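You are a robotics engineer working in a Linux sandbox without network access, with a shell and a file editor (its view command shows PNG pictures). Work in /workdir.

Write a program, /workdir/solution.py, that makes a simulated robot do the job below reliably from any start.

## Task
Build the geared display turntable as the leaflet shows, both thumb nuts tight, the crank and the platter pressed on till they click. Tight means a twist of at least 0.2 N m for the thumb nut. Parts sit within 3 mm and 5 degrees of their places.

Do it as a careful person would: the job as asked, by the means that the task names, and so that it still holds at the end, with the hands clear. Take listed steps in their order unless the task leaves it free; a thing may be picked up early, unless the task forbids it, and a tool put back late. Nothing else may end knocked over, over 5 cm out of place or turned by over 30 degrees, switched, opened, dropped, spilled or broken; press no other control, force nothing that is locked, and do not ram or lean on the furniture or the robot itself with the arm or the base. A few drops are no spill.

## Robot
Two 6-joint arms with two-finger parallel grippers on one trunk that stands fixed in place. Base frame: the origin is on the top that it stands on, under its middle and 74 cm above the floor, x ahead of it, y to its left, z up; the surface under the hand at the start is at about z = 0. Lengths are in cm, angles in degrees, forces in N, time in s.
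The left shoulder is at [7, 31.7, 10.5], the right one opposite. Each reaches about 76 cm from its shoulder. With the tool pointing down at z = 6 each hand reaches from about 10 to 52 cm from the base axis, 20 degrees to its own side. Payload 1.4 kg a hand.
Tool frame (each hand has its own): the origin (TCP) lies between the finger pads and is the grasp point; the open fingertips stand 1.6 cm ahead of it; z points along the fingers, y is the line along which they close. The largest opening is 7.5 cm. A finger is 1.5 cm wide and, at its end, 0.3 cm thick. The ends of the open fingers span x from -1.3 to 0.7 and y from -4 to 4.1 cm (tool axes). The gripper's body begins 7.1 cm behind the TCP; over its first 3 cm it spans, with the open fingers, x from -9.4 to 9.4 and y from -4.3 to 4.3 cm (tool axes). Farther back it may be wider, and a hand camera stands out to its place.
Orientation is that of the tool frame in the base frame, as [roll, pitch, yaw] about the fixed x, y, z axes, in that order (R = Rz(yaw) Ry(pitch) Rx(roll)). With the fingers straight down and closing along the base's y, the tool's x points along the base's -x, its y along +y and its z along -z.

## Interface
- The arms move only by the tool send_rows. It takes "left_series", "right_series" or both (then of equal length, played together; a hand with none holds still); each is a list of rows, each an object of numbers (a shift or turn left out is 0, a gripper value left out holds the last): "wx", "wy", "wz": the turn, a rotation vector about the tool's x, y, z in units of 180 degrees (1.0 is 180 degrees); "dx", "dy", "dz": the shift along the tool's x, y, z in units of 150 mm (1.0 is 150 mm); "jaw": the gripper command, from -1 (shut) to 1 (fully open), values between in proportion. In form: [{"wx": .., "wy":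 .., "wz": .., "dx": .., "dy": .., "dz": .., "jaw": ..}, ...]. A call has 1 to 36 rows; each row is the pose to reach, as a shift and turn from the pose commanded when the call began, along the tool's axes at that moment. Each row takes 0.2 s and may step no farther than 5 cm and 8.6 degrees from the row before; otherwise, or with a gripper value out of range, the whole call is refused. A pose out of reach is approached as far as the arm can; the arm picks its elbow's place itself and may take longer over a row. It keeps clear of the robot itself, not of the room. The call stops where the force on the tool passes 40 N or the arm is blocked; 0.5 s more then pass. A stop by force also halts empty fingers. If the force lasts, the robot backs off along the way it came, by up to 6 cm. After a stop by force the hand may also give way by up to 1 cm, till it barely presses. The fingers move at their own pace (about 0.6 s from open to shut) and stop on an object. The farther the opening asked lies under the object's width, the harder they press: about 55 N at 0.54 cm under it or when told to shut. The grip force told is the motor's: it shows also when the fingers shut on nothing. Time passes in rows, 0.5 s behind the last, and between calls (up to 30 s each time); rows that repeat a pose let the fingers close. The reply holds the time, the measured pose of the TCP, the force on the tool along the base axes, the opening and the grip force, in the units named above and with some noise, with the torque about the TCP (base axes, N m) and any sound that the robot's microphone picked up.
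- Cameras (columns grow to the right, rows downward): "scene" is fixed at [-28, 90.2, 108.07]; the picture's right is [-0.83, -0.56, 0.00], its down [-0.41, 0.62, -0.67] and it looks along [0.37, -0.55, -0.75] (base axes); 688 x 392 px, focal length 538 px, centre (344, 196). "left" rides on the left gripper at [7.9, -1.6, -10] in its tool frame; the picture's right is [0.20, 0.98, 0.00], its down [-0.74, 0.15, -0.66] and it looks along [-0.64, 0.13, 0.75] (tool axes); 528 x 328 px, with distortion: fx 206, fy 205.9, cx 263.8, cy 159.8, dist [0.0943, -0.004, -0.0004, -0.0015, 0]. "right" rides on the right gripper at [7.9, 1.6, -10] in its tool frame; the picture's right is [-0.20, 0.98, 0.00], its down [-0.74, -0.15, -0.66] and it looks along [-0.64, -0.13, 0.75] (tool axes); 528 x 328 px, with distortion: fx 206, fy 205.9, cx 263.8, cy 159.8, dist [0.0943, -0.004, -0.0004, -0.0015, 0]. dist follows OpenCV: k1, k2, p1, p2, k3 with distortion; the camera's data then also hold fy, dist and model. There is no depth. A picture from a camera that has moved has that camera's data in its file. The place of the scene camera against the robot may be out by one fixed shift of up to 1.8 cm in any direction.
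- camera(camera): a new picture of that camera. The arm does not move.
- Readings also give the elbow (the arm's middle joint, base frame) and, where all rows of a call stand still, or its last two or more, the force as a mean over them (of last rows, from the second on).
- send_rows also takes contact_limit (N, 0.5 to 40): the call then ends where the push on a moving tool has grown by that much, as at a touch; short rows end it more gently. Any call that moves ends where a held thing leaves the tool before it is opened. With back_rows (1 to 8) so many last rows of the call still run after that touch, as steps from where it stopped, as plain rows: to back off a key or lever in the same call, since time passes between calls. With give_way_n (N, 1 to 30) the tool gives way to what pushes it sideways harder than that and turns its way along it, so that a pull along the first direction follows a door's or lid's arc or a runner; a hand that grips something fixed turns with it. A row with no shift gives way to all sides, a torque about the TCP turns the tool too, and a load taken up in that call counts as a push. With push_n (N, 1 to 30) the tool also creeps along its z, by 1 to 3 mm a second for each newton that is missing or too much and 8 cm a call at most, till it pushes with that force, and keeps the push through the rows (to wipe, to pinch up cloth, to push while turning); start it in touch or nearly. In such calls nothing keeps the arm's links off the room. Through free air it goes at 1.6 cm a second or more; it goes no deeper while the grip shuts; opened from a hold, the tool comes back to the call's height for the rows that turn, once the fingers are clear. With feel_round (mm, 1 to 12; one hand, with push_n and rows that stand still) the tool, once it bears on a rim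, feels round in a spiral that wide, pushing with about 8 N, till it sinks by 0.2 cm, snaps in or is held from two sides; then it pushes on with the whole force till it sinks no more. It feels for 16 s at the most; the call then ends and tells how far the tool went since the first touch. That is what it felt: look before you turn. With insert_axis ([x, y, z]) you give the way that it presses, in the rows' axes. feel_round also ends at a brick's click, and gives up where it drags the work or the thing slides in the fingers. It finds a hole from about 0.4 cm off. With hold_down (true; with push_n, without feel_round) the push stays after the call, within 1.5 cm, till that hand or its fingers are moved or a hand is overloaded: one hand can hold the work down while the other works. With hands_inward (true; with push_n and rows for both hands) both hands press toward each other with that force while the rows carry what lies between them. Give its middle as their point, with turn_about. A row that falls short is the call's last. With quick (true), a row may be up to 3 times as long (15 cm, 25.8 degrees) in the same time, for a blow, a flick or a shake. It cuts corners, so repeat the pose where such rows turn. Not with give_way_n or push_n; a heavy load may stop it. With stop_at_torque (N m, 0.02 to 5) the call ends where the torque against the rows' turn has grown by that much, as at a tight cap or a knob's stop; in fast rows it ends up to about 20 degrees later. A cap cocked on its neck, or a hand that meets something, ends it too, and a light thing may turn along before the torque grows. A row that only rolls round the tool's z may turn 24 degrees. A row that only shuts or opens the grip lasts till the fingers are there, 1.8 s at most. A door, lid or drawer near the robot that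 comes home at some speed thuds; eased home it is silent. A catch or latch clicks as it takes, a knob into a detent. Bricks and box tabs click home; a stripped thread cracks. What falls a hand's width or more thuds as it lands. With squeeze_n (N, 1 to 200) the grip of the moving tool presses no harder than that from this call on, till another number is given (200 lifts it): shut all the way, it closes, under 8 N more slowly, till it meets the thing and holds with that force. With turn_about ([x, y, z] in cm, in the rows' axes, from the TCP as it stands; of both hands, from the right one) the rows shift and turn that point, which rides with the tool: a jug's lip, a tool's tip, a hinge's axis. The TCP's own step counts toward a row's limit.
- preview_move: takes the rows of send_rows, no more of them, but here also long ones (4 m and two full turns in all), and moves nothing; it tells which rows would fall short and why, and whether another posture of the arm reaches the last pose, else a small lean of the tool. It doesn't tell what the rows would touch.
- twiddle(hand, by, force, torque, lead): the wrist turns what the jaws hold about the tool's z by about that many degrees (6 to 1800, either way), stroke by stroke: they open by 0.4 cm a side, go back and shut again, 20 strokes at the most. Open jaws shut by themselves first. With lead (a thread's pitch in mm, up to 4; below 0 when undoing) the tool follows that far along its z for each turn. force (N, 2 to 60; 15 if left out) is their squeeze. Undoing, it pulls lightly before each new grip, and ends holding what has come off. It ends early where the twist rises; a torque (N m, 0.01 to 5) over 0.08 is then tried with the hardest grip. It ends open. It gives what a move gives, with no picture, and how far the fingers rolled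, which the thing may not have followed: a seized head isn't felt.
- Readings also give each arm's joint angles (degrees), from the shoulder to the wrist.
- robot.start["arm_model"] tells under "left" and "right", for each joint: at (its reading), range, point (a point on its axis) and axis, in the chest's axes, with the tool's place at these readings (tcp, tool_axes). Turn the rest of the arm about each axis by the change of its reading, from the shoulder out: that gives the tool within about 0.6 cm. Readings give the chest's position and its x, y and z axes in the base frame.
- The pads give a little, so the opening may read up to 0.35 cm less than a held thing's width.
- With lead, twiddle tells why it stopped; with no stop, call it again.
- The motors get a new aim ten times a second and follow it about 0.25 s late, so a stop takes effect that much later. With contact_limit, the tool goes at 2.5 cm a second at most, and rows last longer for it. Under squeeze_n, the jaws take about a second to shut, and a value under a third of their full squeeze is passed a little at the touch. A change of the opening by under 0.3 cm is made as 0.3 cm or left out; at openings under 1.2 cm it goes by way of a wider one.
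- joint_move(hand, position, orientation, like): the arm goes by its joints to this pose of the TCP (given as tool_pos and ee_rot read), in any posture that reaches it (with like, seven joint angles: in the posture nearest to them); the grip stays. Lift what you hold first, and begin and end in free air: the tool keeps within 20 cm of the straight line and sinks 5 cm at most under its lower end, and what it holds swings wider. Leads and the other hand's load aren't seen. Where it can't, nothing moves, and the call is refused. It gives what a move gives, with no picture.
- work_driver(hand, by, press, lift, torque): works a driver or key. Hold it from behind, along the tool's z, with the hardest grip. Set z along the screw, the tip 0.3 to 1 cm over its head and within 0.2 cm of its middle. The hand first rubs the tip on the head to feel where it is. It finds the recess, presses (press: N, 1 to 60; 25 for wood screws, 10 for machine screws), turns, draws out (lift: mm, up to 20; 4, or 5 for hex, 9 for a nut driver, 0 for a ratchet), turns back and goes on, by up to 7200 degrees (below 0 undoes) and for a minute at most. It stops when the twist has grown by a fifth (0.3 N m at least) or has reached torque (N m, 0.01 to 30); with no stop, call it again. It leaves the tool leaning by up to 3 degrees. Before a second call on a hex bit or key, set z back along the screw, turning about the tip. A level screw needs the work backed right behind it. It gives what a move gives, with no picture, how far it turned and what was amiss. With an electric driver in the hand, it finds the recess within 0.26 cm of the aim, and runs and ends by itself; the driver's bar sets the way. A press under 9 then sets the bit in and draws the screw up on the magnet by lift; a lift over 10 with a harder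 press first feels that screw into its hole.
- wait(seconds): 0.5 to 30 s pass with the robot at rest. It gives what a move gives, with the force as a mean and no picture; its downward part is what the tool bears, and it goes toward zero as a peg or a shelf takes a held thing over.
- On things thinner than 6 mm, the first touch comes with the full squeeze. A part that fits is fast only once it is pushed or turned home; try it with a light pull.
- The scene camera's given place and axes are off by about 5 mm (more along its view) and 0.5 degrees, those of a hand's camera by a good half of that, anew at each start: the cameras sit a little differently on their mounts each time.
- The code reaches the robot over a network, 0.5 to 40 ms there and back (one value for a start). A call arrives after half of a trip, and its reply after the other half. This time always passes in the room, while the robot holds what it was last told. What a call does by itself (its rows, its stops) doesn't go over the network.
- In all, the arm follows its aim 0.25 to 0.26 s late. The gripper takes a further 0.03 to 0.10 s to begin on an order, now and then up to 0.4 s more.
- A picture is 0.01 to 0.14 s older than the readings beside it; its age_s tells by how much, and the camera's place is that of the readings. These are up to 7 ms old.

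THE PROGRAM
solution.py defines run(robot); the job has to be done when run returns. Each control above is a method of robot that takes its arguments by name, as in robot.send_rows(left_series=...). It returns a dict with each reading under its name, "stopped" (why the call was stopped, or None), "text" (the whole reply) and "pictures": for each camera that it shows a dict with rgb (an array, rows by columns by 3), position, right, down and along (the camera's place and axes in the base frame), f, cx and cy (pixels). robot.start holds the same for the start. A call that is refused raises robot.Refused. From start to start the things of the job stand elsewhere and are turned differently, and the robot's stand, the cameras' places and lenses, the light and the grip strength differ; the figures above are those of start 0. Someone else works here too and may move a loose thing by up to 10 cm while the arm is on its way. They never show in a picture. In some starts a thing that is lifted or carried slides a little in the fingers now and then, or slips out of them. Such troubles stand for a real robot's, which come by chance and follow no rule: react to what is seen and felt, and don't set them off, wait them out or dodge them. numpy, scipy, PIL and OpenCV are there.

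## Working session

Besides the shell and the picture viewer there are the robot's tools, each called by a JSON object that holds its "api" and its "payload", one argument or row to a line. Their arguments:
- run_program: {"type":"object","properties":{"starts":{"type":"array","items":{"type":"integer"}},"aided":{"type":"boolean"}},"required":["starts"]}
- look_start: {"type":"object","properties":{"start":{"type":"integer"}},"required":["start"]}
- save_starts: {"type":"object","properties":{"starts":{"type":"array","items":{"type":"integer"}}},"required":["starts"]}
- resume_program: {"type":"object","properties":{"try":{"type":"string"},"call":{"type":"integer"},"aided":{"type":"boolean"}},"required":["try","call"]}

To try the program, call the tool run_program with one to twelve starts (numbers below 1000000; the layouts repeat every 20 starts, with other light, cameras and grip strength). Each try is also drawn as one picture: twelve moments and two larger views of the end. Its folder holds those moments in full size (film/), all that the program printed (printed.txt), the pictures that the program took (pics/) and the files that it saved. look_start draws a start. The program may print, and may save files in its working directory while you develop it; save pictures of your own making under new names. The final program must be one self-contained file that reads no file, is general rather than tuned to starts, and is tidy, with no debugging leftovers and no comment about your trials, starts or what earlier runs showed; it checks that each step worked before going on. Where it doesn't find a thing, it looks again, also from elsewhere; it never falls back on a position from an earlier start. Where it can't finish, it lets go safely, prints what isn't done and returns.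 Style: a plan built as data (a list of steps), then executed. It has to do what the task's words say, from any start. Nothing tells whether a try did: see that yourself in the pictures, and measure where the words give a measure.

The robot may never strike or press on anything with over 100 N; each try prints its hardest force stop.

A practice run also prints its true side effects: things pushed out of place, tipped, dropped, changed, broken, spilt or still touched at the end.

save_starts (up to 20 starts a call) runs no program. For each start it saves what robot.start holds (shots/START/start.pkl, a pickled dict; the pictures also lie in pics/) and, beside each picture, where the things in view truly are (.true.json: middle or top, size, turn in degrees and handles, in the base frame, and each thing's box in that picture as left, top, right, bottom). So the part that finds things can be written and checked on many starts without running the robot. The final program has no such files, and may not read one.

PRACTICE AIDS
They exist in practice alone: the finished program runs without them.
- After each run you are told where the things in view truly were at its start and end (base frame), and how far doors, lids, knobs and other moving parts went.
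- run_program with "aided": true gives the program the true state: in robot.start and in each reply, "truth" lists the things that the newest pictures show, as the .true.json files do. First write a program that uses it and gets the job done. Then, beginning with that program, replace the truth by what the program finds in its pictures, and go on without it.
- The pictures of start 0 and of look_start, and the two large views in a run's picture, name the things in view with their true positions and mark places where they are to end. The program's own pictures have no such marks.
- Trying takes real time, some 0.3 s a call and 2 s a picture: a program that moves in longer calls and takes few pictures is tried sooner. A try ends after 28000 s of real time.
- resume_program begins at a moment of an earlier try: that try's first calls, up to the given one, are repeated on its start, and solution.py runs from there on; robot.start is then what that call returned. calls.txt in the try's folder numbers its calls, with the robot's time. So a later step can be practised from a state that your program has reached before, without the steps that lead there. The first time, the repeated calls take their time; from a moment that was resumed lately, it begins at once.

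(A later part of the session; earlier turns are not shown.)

```bash
cd /workdir; cat src/d_arm.py src/e_kit.py
```

```text
# ---------------------------------------------------------------- arms

JOINTS = [0, 1, 3, 4, 5, 6]
DOWN = np.diag([-1.0, 1.0, -1.0])
STIFFNESS = np.array([80, 80, 80, 10, 10, 10.0])       # N m per radian
FRICTION = np.array([0.45, 1.05, 1.0, 0.8, 0.8, 0.85])  # degrees by which a moving joint trails
SCATTER = np.array([0.07, 0.18, 0.2, 0.12, 0.07, 0.12])  # degrees by which a joint's landing varies
SHOULDER = 1
FULL_OPENING = 7.5


class Trouble(Exception):
    """A step did not go as it should."""


class Chain:
    """Kinematics of one arm, in joint readings (degrees)."""

    def __init__(self, model, chest):
        self.zero = np.array(model['at'])[JOINTS]
        self.range = np.array(model['range'])[JOINTS]
        self.points = apply(chest, np.array(model['point'])[JOINTS])
        self.axes = unit(np.array(model['axis'])[JOINTS]) @ chest[:3, :3].T
        self.home = chest @ pose(model['tcp'], true_rotation(np.array(model['tool_axes']).T))

    def links(self, q):
        """Tool pose, and each joint's point and axis."""
        R, t, points, axes = np.eye(3), np.zeros(3), np.zeros((6, 3)), np.zeros((6, 3))
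        for k, angle in enumerate((q - self.zero) * DEG):
            points[k], axes[k] = R @ self.points[k] + t, R @ self.axes[k]
            R = R @ turn(self.axes[k] * angle)
            t = points[k] - R @ self.points[k]
        return pose(t, R) @ self.home, points, axes

    def tool(self, q):
        return self.links(q)[0]

    def jacobian(self, q, point=(0, 0, 0)):
        """Tool pose, and the twist of a point of the tool per degree of each joint."""
        T, points, axes = self.links(q)
        return T, np.c_[np.cross(axes, apply(T, point) - points), axes].T * DEG

    def solve(self, T, q):
        q = np.array(q, float)
        for _ in range(30):
            here, J = self.jacobian(q)
            miss = gap(T, here)
            if abs(miss).max() < 2e-5:
                return q
            step = np.linalg.lstsq(J, miss, rcond=1e-6)[0]
            q += step * min(1, 25 / abs(step).max())
        return None

    def room(self, q):
        """Degrees left to the nearest joint limit."""
        return min((q - self.range[:, 0]).min(), (self.range[:, 1] - q).min())


class Arm:
    """Drives one arm by its joint readings, leading each joint by the angle that friction costs."""

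    def __init__(self, link, side):
        start = link.reading
        self.link, self.side = link, side
        self.chain = Chain(start['arm_model'][side], pose(start['chest position'], np.array(start['chest axes']).T))
        self.shoulder = self.chain.points[0]
        self.q = self.chain.zero
        self.read()
        self.command = self.chain.tool(self.q)
        self.aim, self.astray = self.q.copy(), False
        self.trail = np.array([-FRICTION, FRICTION])
        link.arms.append(self)

    def __getitem__(self, name):
        return self.link.reading[self.side + '_' + name]

    def read(self):
        told = pose(self['tool_pos'], Rotation.from_euler('xyz', self['ee_rot'], degrees=True).as_matrix())
        angles = np.array(self['joint angles'])[JOINTS]
        T, J = self.chain.jacobian(angles)
        weight = np.r_[[1 / 0.015] * 3, [1 / (0.05 * DEG)] * 3][:, None]
        self.q = angles + np.linalg.lstsq(np.vstack([J * weight, np.eye(6) / 0.05]),
                                          np.r_[gap(told, T) * weight[:, 0], np.zeros(6)], rcond=None)[0]
        self.width = self['grip_width']

    def pin_aim(self):
        """Gives an absolute aim where the arm is, since rows count from an aim that a stop leaves unknown."""
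        T = self.chain.tool(self.q)
        angles = Rotation.from_matrix(T[:3, :3]).as_euler('xyz', degrees=True)
        aim = self.q.copy()
        try:
            reply = self.link.call('joint_move', hand=self.side, position=T[:3, 3].tolist(), orientation=angles.tolist())
        except self.link.robot.Refused:
            return
        self.command, self.aim, self.astray = T, aim, bool(reply['stopped'])

    def halted(self, aim=None):
        self.aim = self.q.copy() if aim is None else aim
        self.command, self.astray = self.chain.tool(self.aim), True

    def send(self, aims, opening=None, **options):
        """Plays joint aims as rows; returns why the robot stopped, or None."""
        path, last = [], self.aim
        for q in aims:
            q = np.clip(q, self.chain.range[:, 0] + 0.3, self.chain.range[:, 1] - 0.3)
            step = gap(self.chain.tool(q), self.chain.tool(last))
            n = int(max(norm(step[:3]) / 4.5, norm(step[3:]) / DEG / 7.8)) + 1
            path += [last + (q - last) * k / n for k in range(1, n + 1)]
            last = q
        for first in range(0, len(path), 36):
            chunk, rows = path[first:first + 36], []
            for q in chunk:
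                step = inverse(self.command) @ self.chain.tool(q)
                numbers = np.r_[step[:3, 3] / 15, turn_vector(step[:3, :3]) / np.pi]
                rows.append(dict(zip(('dx', 'dy', 'dz', 'wx', 'wy', 'wz'), numbers.tolist())))
                if opening is not None:
                    rows[-1]['jaw'] = float(np.clip(2 * opening / FULL_OPENING - 1, -1, 1))
            reply = self.link.call('send_rows', **{self.side + '_series': rows}, **options)
            short = re.search(r'out of reach.*?row (\d+)', reply['text'])
            if reply['stopped'] or short:
                self.halted(None if reply['stopped'] else ([self.aim] + chunk)[min(int(short[1]) - 1, len(chunk))])
                return reply['stopped'] or 'out of reach'
            self.command, self.aim = self.chain.tool(chunk[-1]), chunk[-1]
        return None

    def slack(self):
        """The aim at which no joint is pulled either way."""
        return self.q + self.trail.mean(0)

    def follow(self, path, rest=2, learn=True, extra=0.0, **options):
        """Moves the joints along a path of readings; extra is added to the aims, as for a push."""
        start, last, aims = self.q.copy(), self.q.copy(), []
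        pull = np.zeros(6)
        for q in path:
            pull = np.clip(pull + (q - last) / 0.04, -1, 1)
            aims.append(q + self.trail.mean(0) + pull * np.diff(self.trail, axis=0)[0] / 2 + extra)
            last = q
        stopped = self.send(aims + aims[-1:] * rest, **options)
        if learn and not stopped and not self.astray:
            for j in np.flatnonzero((abs(pull) > 0.99) & (abs(self.q - start) > 0.5)):
                way = int(pull[j] > 0)
                known = pull[j] * (0.65 * self.trail[way, j] + 0.35 * (self.aim[j] - self.q[j]))
                self.trail[way, j] = pull[j] * np.clip(known, 0.2 * FRICTION[j], 2.0 * FRICTION[j])
        return stopped

    def correction(self, goal, point, tolerance):
        """The joint steps that best bring a point of the tool to where it is at the joint goal, and the miss.

        What a swing of the shoulder would mend counts as height. Each joint that moves lands a little off,
        so only those move that are worth it.
        """
        J = self.chain.jacobian(self.q, point)[1]
        J[:2] -= np.outer(J[:2, SHOULDER] / J[2, SHOULDER], J[2])
        J /= tolerance[:, None]
        miss = J @ (goal - self.q)
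        best, least = np.zeros(6), np.inf
        for count in range(1, 7):
            for chosen in map(list, itertools.combinations(range(6), count)):
                part = J[:, chosen]
                step = np.linalg.solve(part.T @ part + 0.3 * np.eye(count), part.T @ miss)
                cost = ((miss - part @ step) ** 2).sum() + ((part * SCATTER[chosen]) ** 2).sum() + 0.3 * step @ step
                if cost < least and abs(step).min() > 0.04:
                    best, least = np.zeros(6), cost
                    best[chosen] = step
        return best, norm(miss)

    def settle(self, goal, point=(0, 0, 0), across=0.04, height=0.15, spin=3.0, tries=12):
        """Nudges the joints until a point of the tool is that near to its goal; a joint that sticks is led farther."""
        tolerance, boost = np.array([across, across, height, 1.0 * DEG, 1.0 * DEG, spin * DEG]), np.zeros(6)
        for attempt in range(tries):
            step, miss = self.correction(goal, point, tolerance)
            if miss < 1.1 + 0.7 * attempt / tries or not step.any():
                break
            before = self.q
            boost *= boost * step >= 0
            stopped = self.follow([self.q + step], rest=1, learn=False, extra=boost * (step != 0))
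            if stopped:
                raise Trouble('the %s hand was stopped: %s' % (self.side, stopped))
            gained = (self.q - before) * np.sign(step)
            boost = np.where(gained < 0.5 * abs(step), boost + 0.13 * np.sign(step), boost * (step == 0))

    def bear_down(self, point, depth, force):
        """Lowers a point of the tool by the shoulder alone, which keeps it on a known arc.

        Tells whether it sank by depth before the push reached force.
        """
        def height():
            return apply(self.chain.tool(self.q), point)[2]

        goal, rest, wanted = height() - depth, self.slack(), self.q[SHOULDER]
        per_newton = self.push_aim(-UP, point)
        lever = -self.chain.jacobian(self.q, point)[1][2, SHOULDER]
        while height() > goal:
            push = (wanted - self.q[SHOULDER]) / per_newton[SHOULDER]
            if push > force:
                return False
            wanted = max(wanted, self.q[SHOULDER]) + np.clip(height() - goal + 0.1, 0.2, 0.35) / lever
            aim = rest + per_newton * max(0.0, push - 1)
            aim[SHOULDER] = wanted + self.trail[1, SHOULDER]
            if self.send([(self.aim + aim) / 2, aim]):
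                return False
        return True

    def push_aim(self, force, point=(0, 0, 0), torque=(0, 0, 0)):
        """How far the aims must lie beyond the joints for a force (N) at a point of the tool."""
        J = self.chain.jacobian(self.q, point)[1] / DEG
        return J.T @ np.r_[np.asarray(force) / 100, torque] / STIFFNESS / DEG


class Link:
    """The robot with its latest readings."""

    def __init__(self, robot):
        self.robot, self.reading, self.arms = robot, dict(robot.start), []

    def call(self, name, **arguments):
        reply = getattr(self.robot, name)(**arguments)
        if 'clock' in reply:
            self.reading.update(reply)
            for arm in self.arms:
                arm.read()
        return reply


# ---------------------------------------------------------------- the kit, as the leaflet draws it

RED_X, YELLOW_X, BLUE_X, STUD_X = -4.5, -0.5, 3.5, 8.8      # along the base
PLATE_TOP, FOOT_TOP, BUSH_TOP, STUD_TOP = 1.0, 1.7, 2.3, 5.6
TRAY_FLOOR = 0.5
AXLE_TOP, BRIDGE_SEAT = 5.3, 4.2
RACK_PLACES = [(x, -6.2, 0.8) for x in (-1, 3, 7)]
BRIDGE_REST = (0, -7.2, 1.4)


def base_solids():
    solids = [block((-10.8, 10.8), (-4.8, 4.8), (0.3, PLATE_TOP), 'flank', top='plate', trust=(1, 0.4))]
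    for x, colour in ((RED_X, 'red'), (YELLOW_X, 'yellow'), (BLUE_X, 'blue')):
        solids += [Cylinder(1.12, PLATE_TOP, PLATE_TOP + 0.01, colour, (x, 0), trust=(1, 0, 0)),
                   Cylinder(0.68, PLATE_TOP, BUSH_TOP - 0.02, 'brass', (x, 0), trust=(1, 1, 0.5)),
                   bore(0.32, BUSH_TOP - 0.02, (x, 0), 0.3)]
    corners = np.arange(6) * np.pi / 3
    for x in (-STUD_X, STUD_X):
        solids += [prism(np.c_[x + 0.97 * np.cos(corners), 0.97 * np.sin(corners)], PLATE_TOP, FOOT_TOP,
                         'steel', 'bright', trust=(0.5, 0), step=0.25),
                   Cylinder(0.29, FOOT_TOP, STUD_TOP - 0.02, 'steel', (x, 0), trust=(0.7, 0.7, 0))]
    return solids


def tray_solids(x, y):
    walls = [((-x, x), (-y, 0.3 - y)), ((-x, x), (y - 0.3, y)), ((-x, 0.3 - x), (-y, y)), ((x - 0.3, x), (-y, y))]
    return [block((-x, x), (-y, y), (0, TRAY_FLOOR), 'tray', trust=(0, 1), step=0.7)] + \
        [block(*wall, (0, 0.9), 'tray', trust=(1, 0), step=0.7) for wall in walls]


def pinion(z0, z1, colour):
    return Wheel(14, 1.55, 1.15, (0.21, 0.40), z0, z1, 'dark ' + colour, colour)


def wheel(z0, z1, colour):
    return Wheel(26, 2.75, 2.35, (0.23, 0.38), z0, z1, 'dark ' + colour, colour, phase=0.5)


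def shaft(z0, z1, colour):
    return [Cylinder(0.58, z0, z1, 'dark ' + colour, top=colour, trust=(1, 1, 0.3)), bore(0.29, z1)]


def hub(radius, z1, paint):
    return Cylinder(radius, 0, z1, paint, trust=(0.3, 0.3, 0.3))


Spot = namedtuple('Spot', 'colour height radius')


class Kind:
    """A sort of part, with its origin under its middle.

    grip is its width between the fingers and the height of their tips; spot is the disc of colour that gives it away.
    """

    def __init__(self, name, side, solids, grip, spot=None, along=0.0):
        self.name, self.side, self.spot = name, side, spot
        self.width, self.grasp = grip[0], np.array([along, 0, grip[1]])
        self.body = Body(name, solids)
        self.plain = Body(name, [s.toothless(0.5) if isinstance(s, Wheel) else s for s in solids])
        self.wheels = [s for s in solids if isinstance(s, Wheel)]
        self.steady = Body(name, [s.toothless(0) if isinstance(s, Wheel) else s for s in solids])
        self.height = max(s.corners()[:, 2].max() for s in solids)


AXLE = Kind('axle', 'left', [Cylinder(0.295, 0.03, 4.28, 'steel', top='bright')], (0.6, 2.6))
DOUBLE_GEAR = Kind('double gear', 'left', [
    wheel(0, 0.8, 'yellow'), pinion(0.8, 1.7, 'yellow'), Cylinder(0.55, 1.7, 1.8, 'yellow', trust=(0, 0, 0)),
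    bore(0.29, 1.8)], (3.05, 0.9), Spot('yellow', 0.6, 2.6))
SMALL_GEAR = Kind('small gear', 'left', [pinion(0, 0.77, 'red'), *shaft(0.77, 3.76, 'red')], (1.2, 2.0), Spot('red', 0.6, 1.4))
TALL_GEAR = Kind('tall gear', 'left', [hub(0.6, 0.95, 'dark blue'), wheel(0.95, 1.7, 'blue'), *shaft(1.7, 4.98, 'blue')],
                 (1.2, 3.0), Spot('blue', 1.4, 2.6))
SPACER = Kind('spacer', 'left', [Cylinder(0.78, 0, 2.48, 'black', top='soot'), bore(0.32, 2.48)],
              (1.6, 1.2), Spot('black', 1.25, 0.9))
BRIDGE = Kind('bridge', 'right', [
    block((-10, 10), (-1.32, 1.32), (0, 0.5), 'sheet', top='bright', trust=(1, 0.4)),
    *(bore(0.33, 0.5, (x, 0)) for x in (-STUD_X, YELLOW_X, STUD_X)), *(bore(0.63, 0.5, (x, 0)) for x in (RED_X, BLUE_X))],
    (2.6, -0.35), along=-2.4)
NUT = Kind('thumb nut', 'right', [hub(0.7, 0.55, 'brass'), Cylinder(1.25, 0.55, 1.4, 'brass'), bore(0.28, 1.4)],
           (2.55, 0.45), Spot('yellow', 1.0, 1.3))
CRANK = Kind('crank', 'right', [hub(0.9, 0.45, 'dark red'), Cylinder(1.77, 0.45, 1.17, 'dark red', top='red'),
                                Cylinder(0.4, 1.17, 2.75, 'black', (-1.2, 0))], (3.6, 0.3), Spot('red', 0.9, 1.8))
PLATTER = Kind('platter', 'right', [
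    hub(0.9, 1.0, 'dark white'), Cylinder(4.02, 1.0, 1.4, 'dark white', top='white'),
    Cylinder(0.69, 1.4, 3.6, 'dark white', top='white', trust=(0.6, 0.6, 0))], (1.4, 1.8), Spot('white', 1.3, 4.0))
CRANK.plain = CRANK.steady = Body('crank', CRANK.body.solids[:2])

BASE = [Body('base', base_solids())]
GEAR_TRAY = [Body('gear tray', tray_solids(11.07, 9.57), by_tint=True),
             Body('rack', [block((-2.42, 8.42), (-7, -5.4), (TRAY_FLOOR, 1.9), 'rack', top='bright', trust=(1, 0.5))])]
PLATTER_TRAY = [Body('platter tray', tray_solids(12.07, 10.57), by_tint=True),
                Body('posts', [Cylinder(0.55, TRAY_FLOOR, 1.3, 'tray', at, trust=(0, 0, 0)) for at in ((-7, 5.5), (5.5, 4))]
                     + [block((x - 0.5, x + 0.5), (-9.1, -5.3), (TRAY_FLOOR, 1.4), 'tray', trust=(0, 0)) for x in (-6.5, 6.5)])]


# ---------------------------------------------------------------- the robot's own shape

TIPS = np.array([0.0, 0.0, 1.6])
FINGER_SECTIONS = [(1.6, 0.66, -0.41, 0.0, 0.27), (0.4, 0.70, -1.53, 0.0, 0.465), (-1.13, 0.71, -2.88, 0.08, 0.73),
                   (-3.0, 0.73, -4.57, 0.19, 1.485), (-4.6, 0.74, -5.61, 0.2, 2.14)]   # z, two x, inner and outer y


def finger(side):
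    rings = [[(near, side * inner, z), (near, side * outer, z), (far, side * outer, z), (far, side * inner, z)]
             for z, near, far, inner, outer in FINGER_SECTIONS]
    lengthwise, tip = [(i, i + 4, 1) for i in range(4)], [(i, (i + 1) % 4, 1) for i in range(4)]
    solids = [Hull(a + b, 'finger', edges=lengthwise + (tip if k == 0 else []), step=0.15)
              for k, (a, b) in enumerate(zip(rings, rings[1:]))]
    return Body('finger %d' % side, solids + [block((-6.5, 0.9), sorted((0, side * 2.9)), (-7, -4.6), 'finger', trust=(0, 0))])


def finger_points():
    z, near, far, _, outer = np.array(FINGER_SECTIONS[::-1] + [(1.6, 0.66, -0.41, 0.0, 0.27)]).T
    points = []
    for level in (1.6, 1.1, 0.5, -0.2, -1.1, -2, -3, -4.6):
        a, b, y = (np.interp(level, z, v) for v in (near, far, outer))
        points += [(x, y, level) for x in np.linspace(a, b, int((a - b) / 0.8) + 2)] + [(a, 0, level), (b, 0, level)]
    return np.array(points)


FINGERS = {side: finger(side) for side in (-1, 1)}
FINGER_POINTS = finger_points()
PALM = Body('palm', [block((-9.4, 0.9), (-6.5, 6.5), (-11, -6.3), 'finger', trust=(0, 0)),
                     block((-8, -1), (-3.5, 3.5), (-24, -11), 'finger', trust=(0, 0))])
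HAND_BALLS = np.array([(x, y, -8.6, 2.0) for x in (-7.4, -4.2, -1) for y in (-3.6, 0, 3.6)]
                      + [(x, y, -11, 2.6) for x in (3, 7.3) for y in (-1.4, 1.4)]
                      + [(-4.5, 0, -13, 3.8), (6.5, 0, -13.5, 3.2)])      # x, y, z and radius in the tool's frame
MAST = Body('mast', [Cylinder(5.5, 0, 7, 'unknown', trust=(0, 0, 0)), Cylinder(3, 7, 150, 'unknown', trust=(0, 0, 0))])


def hand_bodies(T, width):
    return [FINGERS[side].at(T @ pose((0, side * width / 2, 0))) for side in (-1, 1)] + [PALM.at(T)]
```

```bash
cd /workdir; cat src/f_belief.py src/g_motion.py
```

```text
# ---------------------------------------------------------------- where things truly are

class Belief:
    """Kalman filter over what the arms' readings miss and where the base and trays stand."""

    def __init__(self):
        self.x, self.P = np.zeros(0), np.zeros((0, 0))

    def add(self, mean, deviation):
        mean, deviation = np.broadcast_arrays(mean, deviation)
        self.x, self.P = np.r_[self.x, mean], block_diag(self.P, np.diag(deviation ** 2.0))
        return slice(len(self.x) - len(mean), len(self.x))

    def reset(self, where, mean, covariance):
        self.x[where], self.P[where], self.P[:, where] = mean, 0, 0
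        self.P[where, where] = covariance

    def loosen(self, where, deviation):
        self.P[where, where] += np.diag(np.square(deviation))

    def fade(self, where, keep, deviation):
        self.x[where] *= keep
        self.P[where] *= keep[:, None]
        self.P[:, where] *= keep
        self.loosen(where, deviation * np.sqrt(1 - keep ** 2))

    def update(self, observe, noise):
        """observe() gives the miss of a measurement and its slope at the present state."""
        prior = self.x.copy()
        for _ in range(3):
            miss, H = observe()
            gain = self.P @ H.T @ np.linalg.inv(H @ self.P @ H.T + noise)
            self.x[:] = prior + gain @ (miss + H @ (self.x - prior))
        rest = np.eye(len(prior)) - gain @ H
        self.P = rest @ self.P @ rest.T + gain @ noise @ gain.T


class Fixture:
    """The base or a tray: it stands level on the table."""

    def __init__(self, belief, bodies):
        self.belief, self.shapes, self.name = belief, bodies, bodies[0].name
        self.size = bodies[0].solids[0].corners().max(0)[:2]
        self.state, self.known = belief.add(0.0, np.ones(3)), False

    @property
    def T(self):
        x, y, yaw = self.belief.x[self.state]
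        return pose((x, y, 0), yawed(yaw))

    def bodies(self):
        return [shape.at(self.T) for shape in self.shapes]

    def covers(self, point, margin=0.0):
        own = (np.asarray(point)[..., :2] - self.T[:2, 3]) @ self.T[:2, :2]
        return (abs(own) - self.size).max(-1) < margin

    def may_have_moved(self, shift, degrees):
        self.belief.loosen(self.state, (shift, shift, degrees))


class Part:
    """A loose part; it rides on a fixture or in a hand."""

    def __init__(self, name, kind):
        self.name, self.kind, self.carrier, self.local = name, kind, None, np.eye(4)
        self.fitted = False

    @property
    def T(self):
        return self.carrier.T @ self.local

    def put(self, T, carrier=None):
        self.carrier = carrier or self.carrier
        self.local = inverse(self.carrier.T) @ T

    def body(self, T=None):
        return self.kind.body.at(self.T if T is None else T, self.name)


class Hand(Arm):
    """An arm in true coordinates: its readings are corrected by the belief."""

    PLAY = 0.12         # degrees that a joint lies off for no known reason
    LOAD = (-4, 0, -14)

    def __init__(self, link, side, belief):
        self.belief, self.flank = belief, np.zeros(6)
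        super().__init__(link, side)
        self.lens = View(link.reading['pictures'][side])
        self.told_mount = inverse(self.chain.tool(self.q)) @ self.lens.told
        self.offsets = belief.add(0.0, np.array([1.6, 1.5, 1.5, 2.2, 2.2, 2.5]))
        self.sag = belief.add(np.array([0, 0.4, 0.6, 0.2, 0.2, 0]), np.array([0.01, 0.4, 0.6, 0.4, 0.3, 0.01]))
        self.backlash = belief.add(np.array([0.14, 0, 0, 0.05, 0.05, 0.08]), np.array([0.06, 0.04, 0.04, 0.1, 0.1, 0.1]))
        self.play = belief.add(0.0, np.full(6, self.PLAY))
        self.mounting = belief.add(0.0, np.r_[[0.3] * 3, [0.3 * DEG] * 3])
        self.pictured, self.gains = self.q.copy(), np.ones(3)

    def read(self):
        before = self.q
        super().read()
        self.flank = np.clip(self.flank + (self.q - before) / 0.15, -1, 1)

    def lever(self, q):
        return -self.chain.jacobian(q, self.LOAD)[1][2] / DEG / 30

    def true_joints(self, q):
        x = self.belief.x
        return q + x[self.offsets] + x[self.sag] * self.lever(q) - x[self.backlash] * self.flank + x[self.play]

    def tool(self, q):
        return self.chain.tool(self.true_joints(q))

    @property
    def T(self):
        return self.tool(self.q)

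    @property
    def mount(self):
        return nudged(self.told_mount, self.belief.x[self.mounting])

    def joints_for(self, T, near=None):
        """The readings at which the tool is truly at T, or None."""
        if near is None:
            out = bearing(T[:3, 3] - 4.5 * T[:3, 0] - 18 * T[:3, 2] - self.shoulder)
            sign = np.sign(self.chain.axes[0, 2])
            near = np.array([sign * out, 25, 74, 75, 90, sign * wrapped(out - bearing(T[:3, 1]) + 90)])
        true = self.chain.solve(T, near)
        if true is None:
            return None
        q = 2 * true - self.true_joints(true)
        return q + true - self.true_joints(q)

    def camera(self, fixture):
        """The camera's pose, and its twist against a fixture per unit of each state."""
        T, J = self.chain.jacobian(self.true_joints(self.q), self.mount[:3, 3])
        camera, H = T @ self.mount, np.zeros((6, len(self.belief.x)))
        H[:, self.offsets] = H[:, self.play] = J
        H[:, self.sag], H[:, self.backlash] = J * self.lever(self.q), -J * self.flank
        H[:, self.mounting] = np.kron(np.eye(2), T[:3, :3])
        H[:, fixture.state] = -np.c_[np.eye(6)[:, :2], np.r_[np.cross(UP, camera[:3, 3] - fixture.T[:3, 3]), UP] * DEG]
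        return camera, H

    def picture(self):
        view = View(self.link.call('camera', camera=self.side)['pictures'][self.side])
        moved = abs(self.q - self.pictured)
        self.belief.fade(self.play, 0.98 * np.exp(-moved / 3 - moved.max() / 15), self.PLAY)
        self.pictured = self.q.copy()
        view.T, view.hand, view.width = self.T @ self.mount, self, self.width
        view.balance(self.gains)
        return view

    def shell(self, *postures):
        """The whole arm in these postures: as it truly is, and as the robot's own guard takes it to be."""
        return [np.vstack([np.vstack([b.fingers[::5] + (0, 0, 0, 0.4), *b[1:]])
                           for b in (self.balls(q, FULL_OPENING, told) for q in postures)]) for told in (False, True)]

    def keeps_off(self, q, shell):
        """The room, beyond what is needed, between this arm and the other's shell."""
        return min(apart(own, other) - need for own, other, need in zip(self.shell(q), shell, (1.5, 4.8)))

    def balls(self, q, width, told=False):
        """Balls (x, y, z, radius) that cover the fingers, the hand, the wrist and the arm."""
        T, joints, _ = self.chain.links(q if told else self.true_joints(q))
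        fingers = np.vstack([(FINGER_POINTS + (0, width / 2, 0)) * (1, side, 1) for side in (-1, 1)])
        foot = np.r_[joints[0, :2], 4]

        def along(a, b, radius):
            return np.c_[np.linspace(a, b, int(norm(b - a) / 4) + 2), np.full(int(norm(b - a) / 4) + 2, radius)]

        return Balls(np.c_[apply(T, fingers), np.zeros(len(fingers))], np.c_[apply(T, HAND_BALLS[:, :3]), HAND_BALLS[:, 3]],
                     np.vstack([along(joints[3], joints[4], 4), along(joints[4], joints[5], 4), along(joints[2], joints[3], 4.5)]),
                     np.vstack([along(foot, joints[1], 4.5), along(joints[1], joints[2], 3.3)]))


Balls = namedtuple('Balls', 'fingers hand forearm upper_arm')


def apart(a, b):
    return (norm(a[:, None, :3] - b[:, :3]) - a[:, 3:] - b[:, 3]).min()


# ---------------------------------------------------------------- moving about

SAFE_HEIGHT = 13.5


def attitude(heading, pitch=0.0):
    """Fingers down, the camera looking toward heading; pitch swings the fingers that way too."""
    return yawed(heading) @ turn((0, -pitch * DEG, 0)) @ DOWN


def raised(T, height=SAFE_HEIGHT):
    return shifted(T, UP * max(0.0, height - T[2, 3]))


class Table:
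    """The two hands and all that is known to stand around them."""

    def __init__(self, robot):
        self.link, self.belief = Link(robot), Belief()
        self.hands = {side: Hand(self.link, side, self.belief) for side in ('left', 'right')}
        self.base = Fixture(self.belief, BASE)
        self.trays = {'left': Fixture(self.belief, GEAR_TRAY), 'right': Fixture(self.belief, PLATTER_TRAY)}
        self.fixtures = [*self.trays.values(), self.base]
        self.parts = []

    def other(self, hand):
        return self.hands['left' if hand.side == 'right' else 'right']

    def standing(self, but=None):
        """The bodies of everything on the table."""
        return [body for fixture in self.fixtures if fixture.known for body in fixture.bodies()] + \
            [part.body() for part in self.parts if isinstance(part.carrier, Fixture) and part is not but]

    def leaflet(self):
        """The leaflet leans back somewhere behind the trays; this is the nearest that it can be."""
        edges = [apply(f.T, f.shapes[0].solids[0].corners())[:, 0].max() for f in self.fixtures if f.known]
        return max(edges + [39.0]) + 1.5

    def surroundings(self, hand, but=None):
        """A function that tells how far the fingers, and the rest of the arm, stay clear at given joints."""
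        things, wall = self.standing(but) + [MAST], self.leaflet()

        def clearance(q, width):
            balls = hand.balls(q, width)
            near = np.vstack([balls.fingers, balls.hand, balls.forearm])
            room = near[:, 2].copy()
            for body in things:
                if (norm(near[:, :3] - apply(body.T, body.middle)) - near[:, 3]).min() < body.reach + 2:
                    room = np.minimum(room, body.distance(near[:, :3]))
            room = np.minimum(room, (wall + 0.45 * near[:, 2] - near[:, 0]) * 0.91) - near[:, 3]
            count = len(balls.fingers)
            return room[:count].min(), min(room[count:].min(), apart(balls.hand, balls.upper_arm))

        return clearance

    def line(self, hand, T, step=2.0, start=None):
        """Joint readings along the straight way of the tool to T."""
        q = hand.q if start is None else start
        origin = hand.tool(q)
        way = gap(T, origin)
        count = int(max(norm(way[:3]) / step, norm(way[3:]) / DEG / 6)) + 1
        path = []
        for k in range(1, count + 1):
            q = hand.joints_for(nudged(origin, way * k / count), q)
            if q is None or hand.chain.room(q) < -1:
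                raise Trouble('the %s hand cannot reach there' % hand.side)
            path.append(q)
        return path

    def swing(self, hand, start, goal, step=3.0):
        """Joint readings from start to goal that never dip below the straight way's height."""
        heights = hand.tool(start)[2, 3], hand.tool(goal)[2, 3]
        length = max(norm(hand.tool(start)[:3, 3] - hand.tool(goal)[:3, 3]) / step, abs(goal - start).max() / 6.5)
        path = []
        for share in np.linspace(0, 1, int(length * 1.3) + 3)[1:]:
            share -= 0.3 * np.sin(2 * np.pi * share) / (2 * np.pi)
            q = start + (goal - start) * share
            T, height = hand.tool(q), np.interp(share, (0, 1), heights)
            higher = hand.joints_for(raised(T, height), q) if T[2, 3] < height - 0.3 else q
            path.append(q if higher is None else higher)
        return path

    def route(self, hand, T):
        """Up, across and down again to T."""
        goal = hand.joints_for(raised(T))
        if goal is None or hand.chain.room(goal) < 0:
            raise Trouble('the %s hand cannot reach there' % hand.side)
        up = self.line(hand, raised(hand.T)) if hand.T[2, 3] < SAFE_HEIGHT - 0.5 else [hand.q]
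        down = self.line(hand, T, start=goal) if T[2, 3] < SAFE_HEIGHT else []
        return up, self.swing(hand, up[-1], goal), down

    def move(self, hand, path, **options):
        stopped = hand.follow(path, **options)
        if stopped:
            raise Trouble('the %s hand was stopped: %s' % (hand.side, stopped))

    def go(self, hand, T, **options):
        """Takes the hand to T; the other one makes way first if it has to."""
        if hand.astray:
            self.move(hand, self.route(hand, T)[0])
            hand.pin_aim()
        way, other = sum(self.route(hand, T), []), self.other(hand)
        shell = other.shell(other.q)
        if min(hand.keeps_off(q, shell) for q in way) < 1:
            self.park(other)
        self.move(hand, way, **options)

    def park(self, hand):
        side = np.sign(hand.shoulder[1])
        T = pose((25, 43 * side, SAFE_HEIGHT), attitude(33 * side, 12))
        if norm(gap(T, hand.T)) > 3:
            self.move(hand, sum(self.route(hand, T), []))
```

```bash
cd /workdir; cat src/h_seeing.py
```

```text
# ---------------------------------------------------------------- finding things

CELL = 0.5
GROUND = np.stack(np.meshgrid(np.arange(0, 52, CELL), np.arange(-56, 62, CELL), [0.8], indexing='ij'), -1)[:, :, 0]
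WOOD = COLOUR[PAINT['wood']]


def from_above(view):
    """The table's colours on the ground grid, and how much each cell's is worth."""
    points = GROUND.reshape(-1, 3)
    seen = view.shows(points).reshape(GROUND.shape[:2])
    seen = cv2.erode(seen.astype(np.uint8), np.ones((5, 5)), borderValue=1)
    return sample(view.rgb, view.project(GROUND)), seen * np.clip((55 - norm(GROUND - view.eye)) / 25, 0, 1) ** 2


def white_balance(views):
    """Gains that give the table, which fills most of the pictures, its usual hue."""
    colours = np.vstack([rgb[(worth > 0.3) & (GROUND[..., 0] < 42)] for rgb, worth in map(from_above, views)])
    colours = colours[(colours.max(1) < 245) & (colours.max(1) > 70)]
    warmth = colours[:, 0] / colours[:, 2].clip(1)
    wood = colours[warmth > np.percentile(warmth, 40)]
    gains = np.median(WOOD / wood.clip(1) * (wood.sum(1) / WOOD.sum())[:, None], 0)
    return gains / gains.mean()


def ground_map(views):
    """Per cell: how unlike wood it is, how dark, how red and how blue; and how well it was seen."""
    total, weight = 0, 0
    for rgb, worth in map(from_above, views):
        if not worth.any():
            continue
        hue, light = tint(rgb), rgb.sum(-1)
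        warmth = hue[..., 0] - hue[..., 2]
        burnt = np.clip((rgb.max(-1) - 235) / 20, 0, 1)
        unlike = np.clip((np.maximum(72 - 45 * burnt - warmth, warmth - 170)) / 40, 0, 1)
        woody = (worth * (1 - unlike) + 1e-4).astype(np.float32)
        usual = cv2.GaussianBlur(light * woody, (0, 0), 12) / cv2.GaussianBlur(woody, (0, 0), 12)
        marks = [unlike, np.clip((0.8 - light / usual) / 0.25, 0, 1) * unlike,
                 np.clip((hue[..., 0] - hue[..., 1] - 90) / 90, 0, 1), np.clip((-warmth - 70) / 90, 0, 1)]
        total, weight = total + np.stack(marks, -1) * worth[..., None], weight + worth
    return (total / (weight[..., None] + 1e-6)).astype(np.float32), np.clip(weight * 4, 0, 1).astype(np.float32)


def ground_places(marks, seen, fixture, allowed, count=2):
    """The likeliest (x, y, yaw) of a fixture on the ground map."""
    offsets = np.stack(np.meshgrid(*[np.arange(-17, 17.1, CELL)] * 2, [0], indexing='ij'), -1)[:, :, 0]
    is_base, found = fixture.name == 'base', []

    def mean(image, mask):
        return cv2.filter2D(image * seen, -1, (mask / mask.sum()).astype(np.float32), borderType=cv2.BORDER_CONSTANT)

    for yaw in np.arange(0, 360 if is_base else 180, 4):
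        own = (offsets @ yawed(yaw))[..., :2]
        out = (abs(own) - fixture.size).max(-1)
        inside, rim, outside = out < -0.4, (out < -0.4) & (out > -2.5), (out > 0.4) & (out < 2)
        if is_base:
            score = mean(marks[..., 1] - 0.3, rim) + mean(0.6 - marks[..., 1], outside) + mean(marks[..., 0] - 0.5, inside)
            for x, k in ((RED_X, 2), (BLUE_X, 3)):
                score += np.clip(mean(marks[..., k] - marks[..., 5 - k], norm(own - (x, 0)) < 1.7), -0.1, 0.1)
        else:
            light = marks[..., 0] - marks[..., 1] * (1 - marks[..., 2] - marks[..., 3])
            score = mean(light - 0.5, rim) + mean(0.5 - light, outside) + mean(light - 0.5, inside)
        score[~allowed] = -9
        k = np.unravel_index(score.argmax(), score.shape)
        found.append((score[k], np.r_[GROUND[k][:2], yaw]))
    places = []
    for score, place in sorted(found, key=lambda f: -f[0]):
        if all(norm(place[:2] - p[:2]) > 4 or abs(wrapped(place[2] - p[2], 360 if is_base else 180)) > 25 for _, p in places):
            places.append((score, place))
    return places[:count]


def likeness(colour, rgb):
    """0 to 1: how much each pixel looks like a paint."""
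    hue, light = tint(rgb), rgb.sum(-1)
    red, warmth = hue[..., 0] - hue[..., 1], hue[..., 0] - hue[..., 2]
    usual = np.median(light)
    measure = {'red': (red - 100) / 90, 'blue': (-warmth - 70) / 90,
               'yellow': np.minimum(hue[..., 1] - hue[..., 2] - 85, 170 - red) / 60,
               'black': np.minimum((0.5 - light / usual) / 0.15, (90 - abs(warmth)) / 40),
               'white': (light / usual - 0.6) * np.clip((130 - abs(warmth)) / 70, 0, 1)}
    return np.clip(measure[colour], 0, 1)


def spots(spot, views, around, floor, count=6):
    """Places within 24 cm of around where the pictures agree on a disc of that colour and size, the best first."""
    steps = np.arange(-24, 24.1, 0.25)
    grid = np.stack(np.meshgrid(around[0] + steps, around[1] + steps, [floor + spot.height], indexing='ij'), -1)[:, :, 0]
    radius = np.hypot(*np.meshgrid(*[np.arange(-20, 21) * 0.25] * 2))
    inside = (radius < spot.radius - 0.1) & (radius > spot.radius - 1.3)
    outside = (radius > spot.radius + 0.15) & (radius < spot.radius + 0.8)
    kernel = (inside / inside.sum() - outside / outside.sum()).astype(np.float32)
    total, weight = 0, 0.15
    for view in views:
        coarse = view.shows(grid[::4, ::4].reshape(-1, 3)).reshape(grid[::4, ::4].shape[:2])
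        seen = cv2.resize(cv2.erode(coarse.astype(np.float32), np.ones((2, 2))), grid.shape[1::-1])
        like = sample(likeness(spot.colour, view.rgb).astype(np.float32), view.project(grid))
        worth = seen * np.minimum(1, 25 / norm(grid - view.eye)) ** 2
        total, weight = total + like * worth, weight + worth
    score = cv2.filter2D((total / weight).astype(np.float32), -1, kernel)
    peaks = np.argwhere((score == cv2.dilate(score, np.ones((7, 7)))) & (score > 0.04))
    return [grid[i, j, :2] for i, j in sorted(peaks, key=lambda k: -score[tuple(k)])[:count]]


def turned_to_match(part, T, views, around):
    """T turned about its z so that the part's teeth, or its handle, lie as the pictures show them."""
    kind = part.kind
    if kind is CRANK:
        turns = [T @ pose(rotation=yawed(a)) for a in range(0, 360, 10)]
        handle = kind.body.solids[-1]
        levels = [(*handle.at, z) for z in np.linspace(handle.z0 + 0.2, handle.z1 - 0.1, 4)]
        return min(turns, key=lambda U: sum((sample(v.rgb, v.project(apply(U, levels))).max(-1)).sum() for v in views))
    angles, yaws = np.arange(0, 360, 1.5) * DEG, np.arange(-90, 90, 0.25) * DEG
    agreement = -1e-3 * abs(yaws)
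    for toothed in kind.wheels:
        radius, teeth, wave = np.mean(toothed.radii), 2 * np.pi / toothed.pitch, 0
        ring = apply(T, np.c_[radius * np.cos(angles), radius * np.sin(angles), np.full(len(angles), toothed.z1 + 0.02)])
        for view in views:
            seen = view.shows(ring, around + [kind.plain.at(T)])
            if seen.sum() > 20:
                vivid = np.ptp(sample(view.rgb, view.project(ring[seen])), axis=-1)
                wave = wave + (vivid - vivid.mean()) @ np.exp(1j * teeth * (angles[seen] - toothed.first))
        agreement = agreement + np.cos(teeth * yaws - np.angle(wave)) * (wave != 0)
    return T @ pose(rotation=yawed(yaws[agreement.argmax()] / DEG))


class Eyes(Table):
    """Finds the base, the trays and the parts with the hands' cameras."""

    NOISE = np.diag(np.r_[[0.025] * 3, [0.07 * DEG] * 3] ** 2)

    def with_hands(self, view, hand):
        other, to_camera = self.other(hand), inverse(hand.mount)
        view.riding = hand_bodies(to_camera, hand.width) + \
            [part.body(to_camera @ part.local) for part in self.parts if part.carrier is hand]
        view.passing = hand_bodies(other.T, other.width) + [part.body() for part in self.parts if part.carrier is other]
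        return view

    def snap(self, hand):
        view = self.with_hands(hand.picture(), hand)
        view.anchor = None
        return view

    def marks(self, fixture):
        """What places a camera against a fixture: its own edges and those of the parts fitted to it."""
        return fixture.bodies() + [part.kind.steady.at(part.T, part.name) for part in self.parts
                                   if part.fitted and part.carrier is fixture]

    def look(self, hand, fixture):
        """A picture whose camera is placed by the fixture in it; view.anchor is None if that failed."""
        view = self.snap(hand)
        for search in (False, True):
            view.T, H = hand.camera(fixture)
            spread = H @ self.belief.P @ H.T + self.NOISE
            if search:
                wide = spread_of((0.8, 0.8, 0.3), (0.7, 0.7, 4), lever=view.eye - fixture.T[:3, 3])
                spread = spread + wide @ wide.T
            if self.anchor(view, fixture, np.linalg.cholesky(spread), enough=0.72 + search):
                break
        return view

    def anchor(self, view, fixture, root, enough=2.0):
        """Fits the camera to a fixture and tells the belief."""
        start = view.T
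        fit = Fitter([view], self.standing(), root, marks=self.marks(fixture)).run(3, enough)
        if fit.share < 0.5 or fit.found < 22:
            view.T = start
            return False
        relative = inverse(fixture.T) @ fit.T
        noise = np.linalg.inv(fit.certainty * (1 if fixture is self.base else 0.15) + np.diag(np.r_[[1 / 20] * 3, [1.0] * 3] ** 2)) + self.NOISE

        def observe():
            camera, H = view.hand.camera(fixture)
            return gap(fixture.T @ relative, camera), H

        miss, H = observe()
        if miss @ np.linalg.solve(H @ self.belief.P @ H.T + noise, miss) > 40:
            fixture.may_have_moved(1.0, 5.0)
            self.belief.loosen(view.hand.play, np.full(6, 0.2))
        self.belief.update(observe, noise)
        view.anchor, view.relative, view.fit = fixture, relative, fit
        view.T = fixture.T @ relative
        return True

    def fit_mount(self, hand, views):
        """Finds where the camera truly sits from the fingers in its pictures."""
        own = [copy.copy(view) for view in views]
        for view in own:
            view.T, view.riding, view.passing = hand.told_mount, [], []
        fingers = Body('fingers', [s.moved((0, side * views[0].width / 2, 0)) for side in (-1, 1) for s in FINGERS[side].solids])
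        fit = Fitter(own, [PALM], spread_of(0.3, 0.25, lever=-hand.told_mount[:3, 3]), body=fingers).run(3)
        if fit.share > 0.5:
            self.belief.reset(hand.mounting, gap(inverse(fit.T) @ hand.told_mount, hand.told_mount),
                              np.diag(np.r_[[0.04] * 3, [0.15 * DEG] * 3] ** 2))

    def sweep(self, hand):
        """Pictures of the hand's half of the table."""
        side, views = np.sign(hand.shoulder[1]), []
        for x, y, heading in ((27, 31, 0), (25, 33, 70), (27, 39, -70), (25, 25, -80), (24, 14, -30), (24, 9, -85)):
            self.go(hand, pose((x, side * y, 16), attitude(side * heading, 5)), opening=FULL_OPENING)
            views.append(self.snap(hand))
        self.park(hand)
        return views

    def viewpoint(self, hand, target, heading, pitch, distance, pixel=(0, -0.27)):
        """The tool's pose that puts target at a place in the picture (in focal lengths from its centre)."""
        R = attitude(heading, pitch)
        eye = np.asarray(target) - distance * R @ hand.mount[:3, :3] @ unit((*pixel, 1))
        return pose(eye - R @ hand.mount[:3, 3], R)

    def visit(self, hand, target, swings=(0, 50, -50)):
        """Takes the camera to see target from several sides; yields at each."""
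        for swing in swings:
            for distance, pitch, less in itertools.product((29, 26, 23), (8, 20, 32), (1, 0.5)):
                T = self.viewpoint(hand, target, bearing(target - hand.shoulder) + swing * less, pitch, distance)
                q = hand.joints_for(T)
                if q is not None and hand.chain.room(q) > 3 and T[2, 3] > 11 and \
                        min(self.surroundings(hand)(q, FULL_OPENING)) > 2.5:
                    self.go(hand, T, opening=FULL_OPENING)
                    yield
                    break

    def settle_on(self, view, fixture, places):
        """Takes the first of some rough places for a fixture that bears a close fit."""
        start, fits = view.T, []
        for place in places:
            view.T, T = start, pose((*place[:2], 0), yawed(place[2]))
            marks = [shape.at(T) for shape in fixture.shapes]
            fit = Fitter([view], marks, spread_of((0.7, 0.7, 1.2), 2.5, lever=view.eye - T[:3, 3]), marks=marks).run(3)
            fits.append((fit.found * fit.share, fit, place))
        _, fit, place = max(fits, key=lambda f: f[0])
        view.T = start
        if fit.share < 0.58 or fit.found < 40:
            return False
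        self.belief.reset(fixture.state, place, np.diag([25.0, 25.0, 100.0]))
        view.T, fixture.known = fit.T, True
        return self.anchor(view, fixture, spread_of(0.5, 1.5), enough=0)

    def free_ground(self, fixture, side=0):
        allowed = (GROUND[..., 0] > 8) & (GROUND[..., 0] < 42) & (GROUND[..., 1] * side >= 0)
        for other in self.fixtures:
            if other.known and other is not fixture:
                allowed &= ~other.covers(GROUND, 2)
        return allowed

    def find_fixture(self, hand, fixture, views):
        """Picks a fixture out of overview pictures and studies it from several sides."""
        side = 0 if fixture is self.base else hand.shoulder[1]
        allowed, fixture.known = self.free_ground(fixture, side), False
        overview = ground_map(views)
        for _ in range(3):
            rough = ground_places(*overview, fixture, allowed)[0][1]
            studied, near = [], allowed & (norm(GROUND[..., :2] - rough[:2]) < 7)
            allowed = allowed & ~near
            for _ in self.visit(hand, np.r_[rough[:2], 1]):
                if fixture.known:
                    view = self.look(hand, fixture)
                else:
                    view = self.snap(hand)
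                    places = [p for _, p in ground_places(*ground_map([view]), fixture, near)]
                    if fixture is not self.trays['right']:
                        places += [p + (0, 0, 180) for p in places]
                    self.settle_on(view, fixture, places)
                studied.append(view)
            if fixture.known:
                return [view for view in studied if view.anchor]
        raise Trouble('the %s was not found' % fixture.name)

    def fit_part(self, part, views, T, root, thorough=True):
        """Fits a part to pictures; thorough also searches around T and for the way it is turned."""
        around = [body for body in self.standing(but=part)]
        if thorough and (part.kind.wheels or part.kind is CRANK):
            rough = Fitter(views, around, root, body=part.kind.plain.at(T, part.name)).run(2).T
            T = turned_to_match(part, rough, views, around)
            root = np.linalg.cholesky(root @ root.T + np.diag([0, 0, 0, 0, 0, (3 * DEG) ** 2]))
            return Fitter(views, around, root, body=part.body(T)).run(0)
        return Fitter(views, around, root, body=part.body(T)).run(3, 2.0 if thorough else 0.6)

    def floor_at(self, point):
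        if any(tray.covers(point, -0.2) for tray in self.trays.values()):
            return TRAY_FLOOR
        return PLATE_TOP if self.base.covers(point, -0.2) else 0.0

    def find_part(self, part, views):
        """Looks for a standing part in these pictures; tells whether it was found."""
        kind, tray = part.kind, self.trays[part.kind.side]
        if kind is BRIDGE:
            guesses = [tray.T @ pose(rotation=yawed(a)) @ pose(BRIDGE_REST, yawed(b)) for a in (0, 180) for b in (0, 180)]
            root = spread_of((0.25, 0.2, 0.1), (0.5, 0.3, 0.7), tray.T[:3, :3])
        else:
            taken = [other.T[:2, 3] for other in self.parts if other is not part and isinstance(other.carrier, Fixture)]
            places = [p for p in spots(kind.spot, views, tray.T[:3, 3], TRAY_FLOOR, 8)
                      if all(norm(p - q) > 1.3 for q in taken) and p[0] < self.leaflet() + 6 and not self.base.covers(p, -3)]
            guesses = [pose((*p, self.floor_at(p))) for p in places[:4]]
            root = spread_of((0.35, 0.35, 0.12), (3, 3, 0.5))
        best, most = None, 0
        for T in guesses:
            fits = [self.fit_part(part, [view], T, root) for view in views]
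            worth = sum(max(0, fit.share - 0.5) * min(fit.found, 45) for fit in fits)
            if worth > most:
                best, most = max(fits, key=lambda fit: (fit.share - 0.4) * min(fit.found, 45)), worth
            if most > 14 and kind is not BRIDGE:
                break
        if most < 4:
            return False
        part.put(best.T, tray)
        part.fit = best
        return True

    def survey(self):
        """Finds the base, the trays and the parts."""
        for hand in self.hands.values():
            self.park(hand)
        sweeps = {side: self.sweep(hand) for side, hand in self.hands.items()}
        for side, hand in self.hands.items():
            hand.gains = white_balance(sweeps[side])
            for view in sweeps[side]:
                view.balance(hand.gains)
            self.fit_mount(hand, sweeps[side][::2])
        for side, hand in self.hands.items():
            if self.base.known:
                for _ in self.visit(hand, self.base.T[:3, 3] + UP):
                    self.look(hand, self.base)
            else:
                self.find_fixture(hand, self.base, sweeps['left'] + sweeps['right'])
            studied = self.find_fixture(hand, self.trays[side], sweeps[side])
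            self.park(hand)
            for view in studied:
                view.T = view.anchor.T @ view.relative
            for part in self.parts:
                if part.kind.side == side and part.kind is not AXLE:
                    self.find_part(part, studied)
        if any(part.kind is BRIDGE and part.local[1, 3] > 0 for part in self.parts):
            self.belief.x[self.trays['right'].state][2] += 180
            for part in self.parts:
                if part.carrier is self.trays['right']:
                    part.local = pose(rotation=yawed(180)) @ part.local
        for part, place in zip([p for p in self.parts if p.kind is AXLE], RACK_PLACES):
            part.carrier, part.local = self.trays['left'], pose(place)
```

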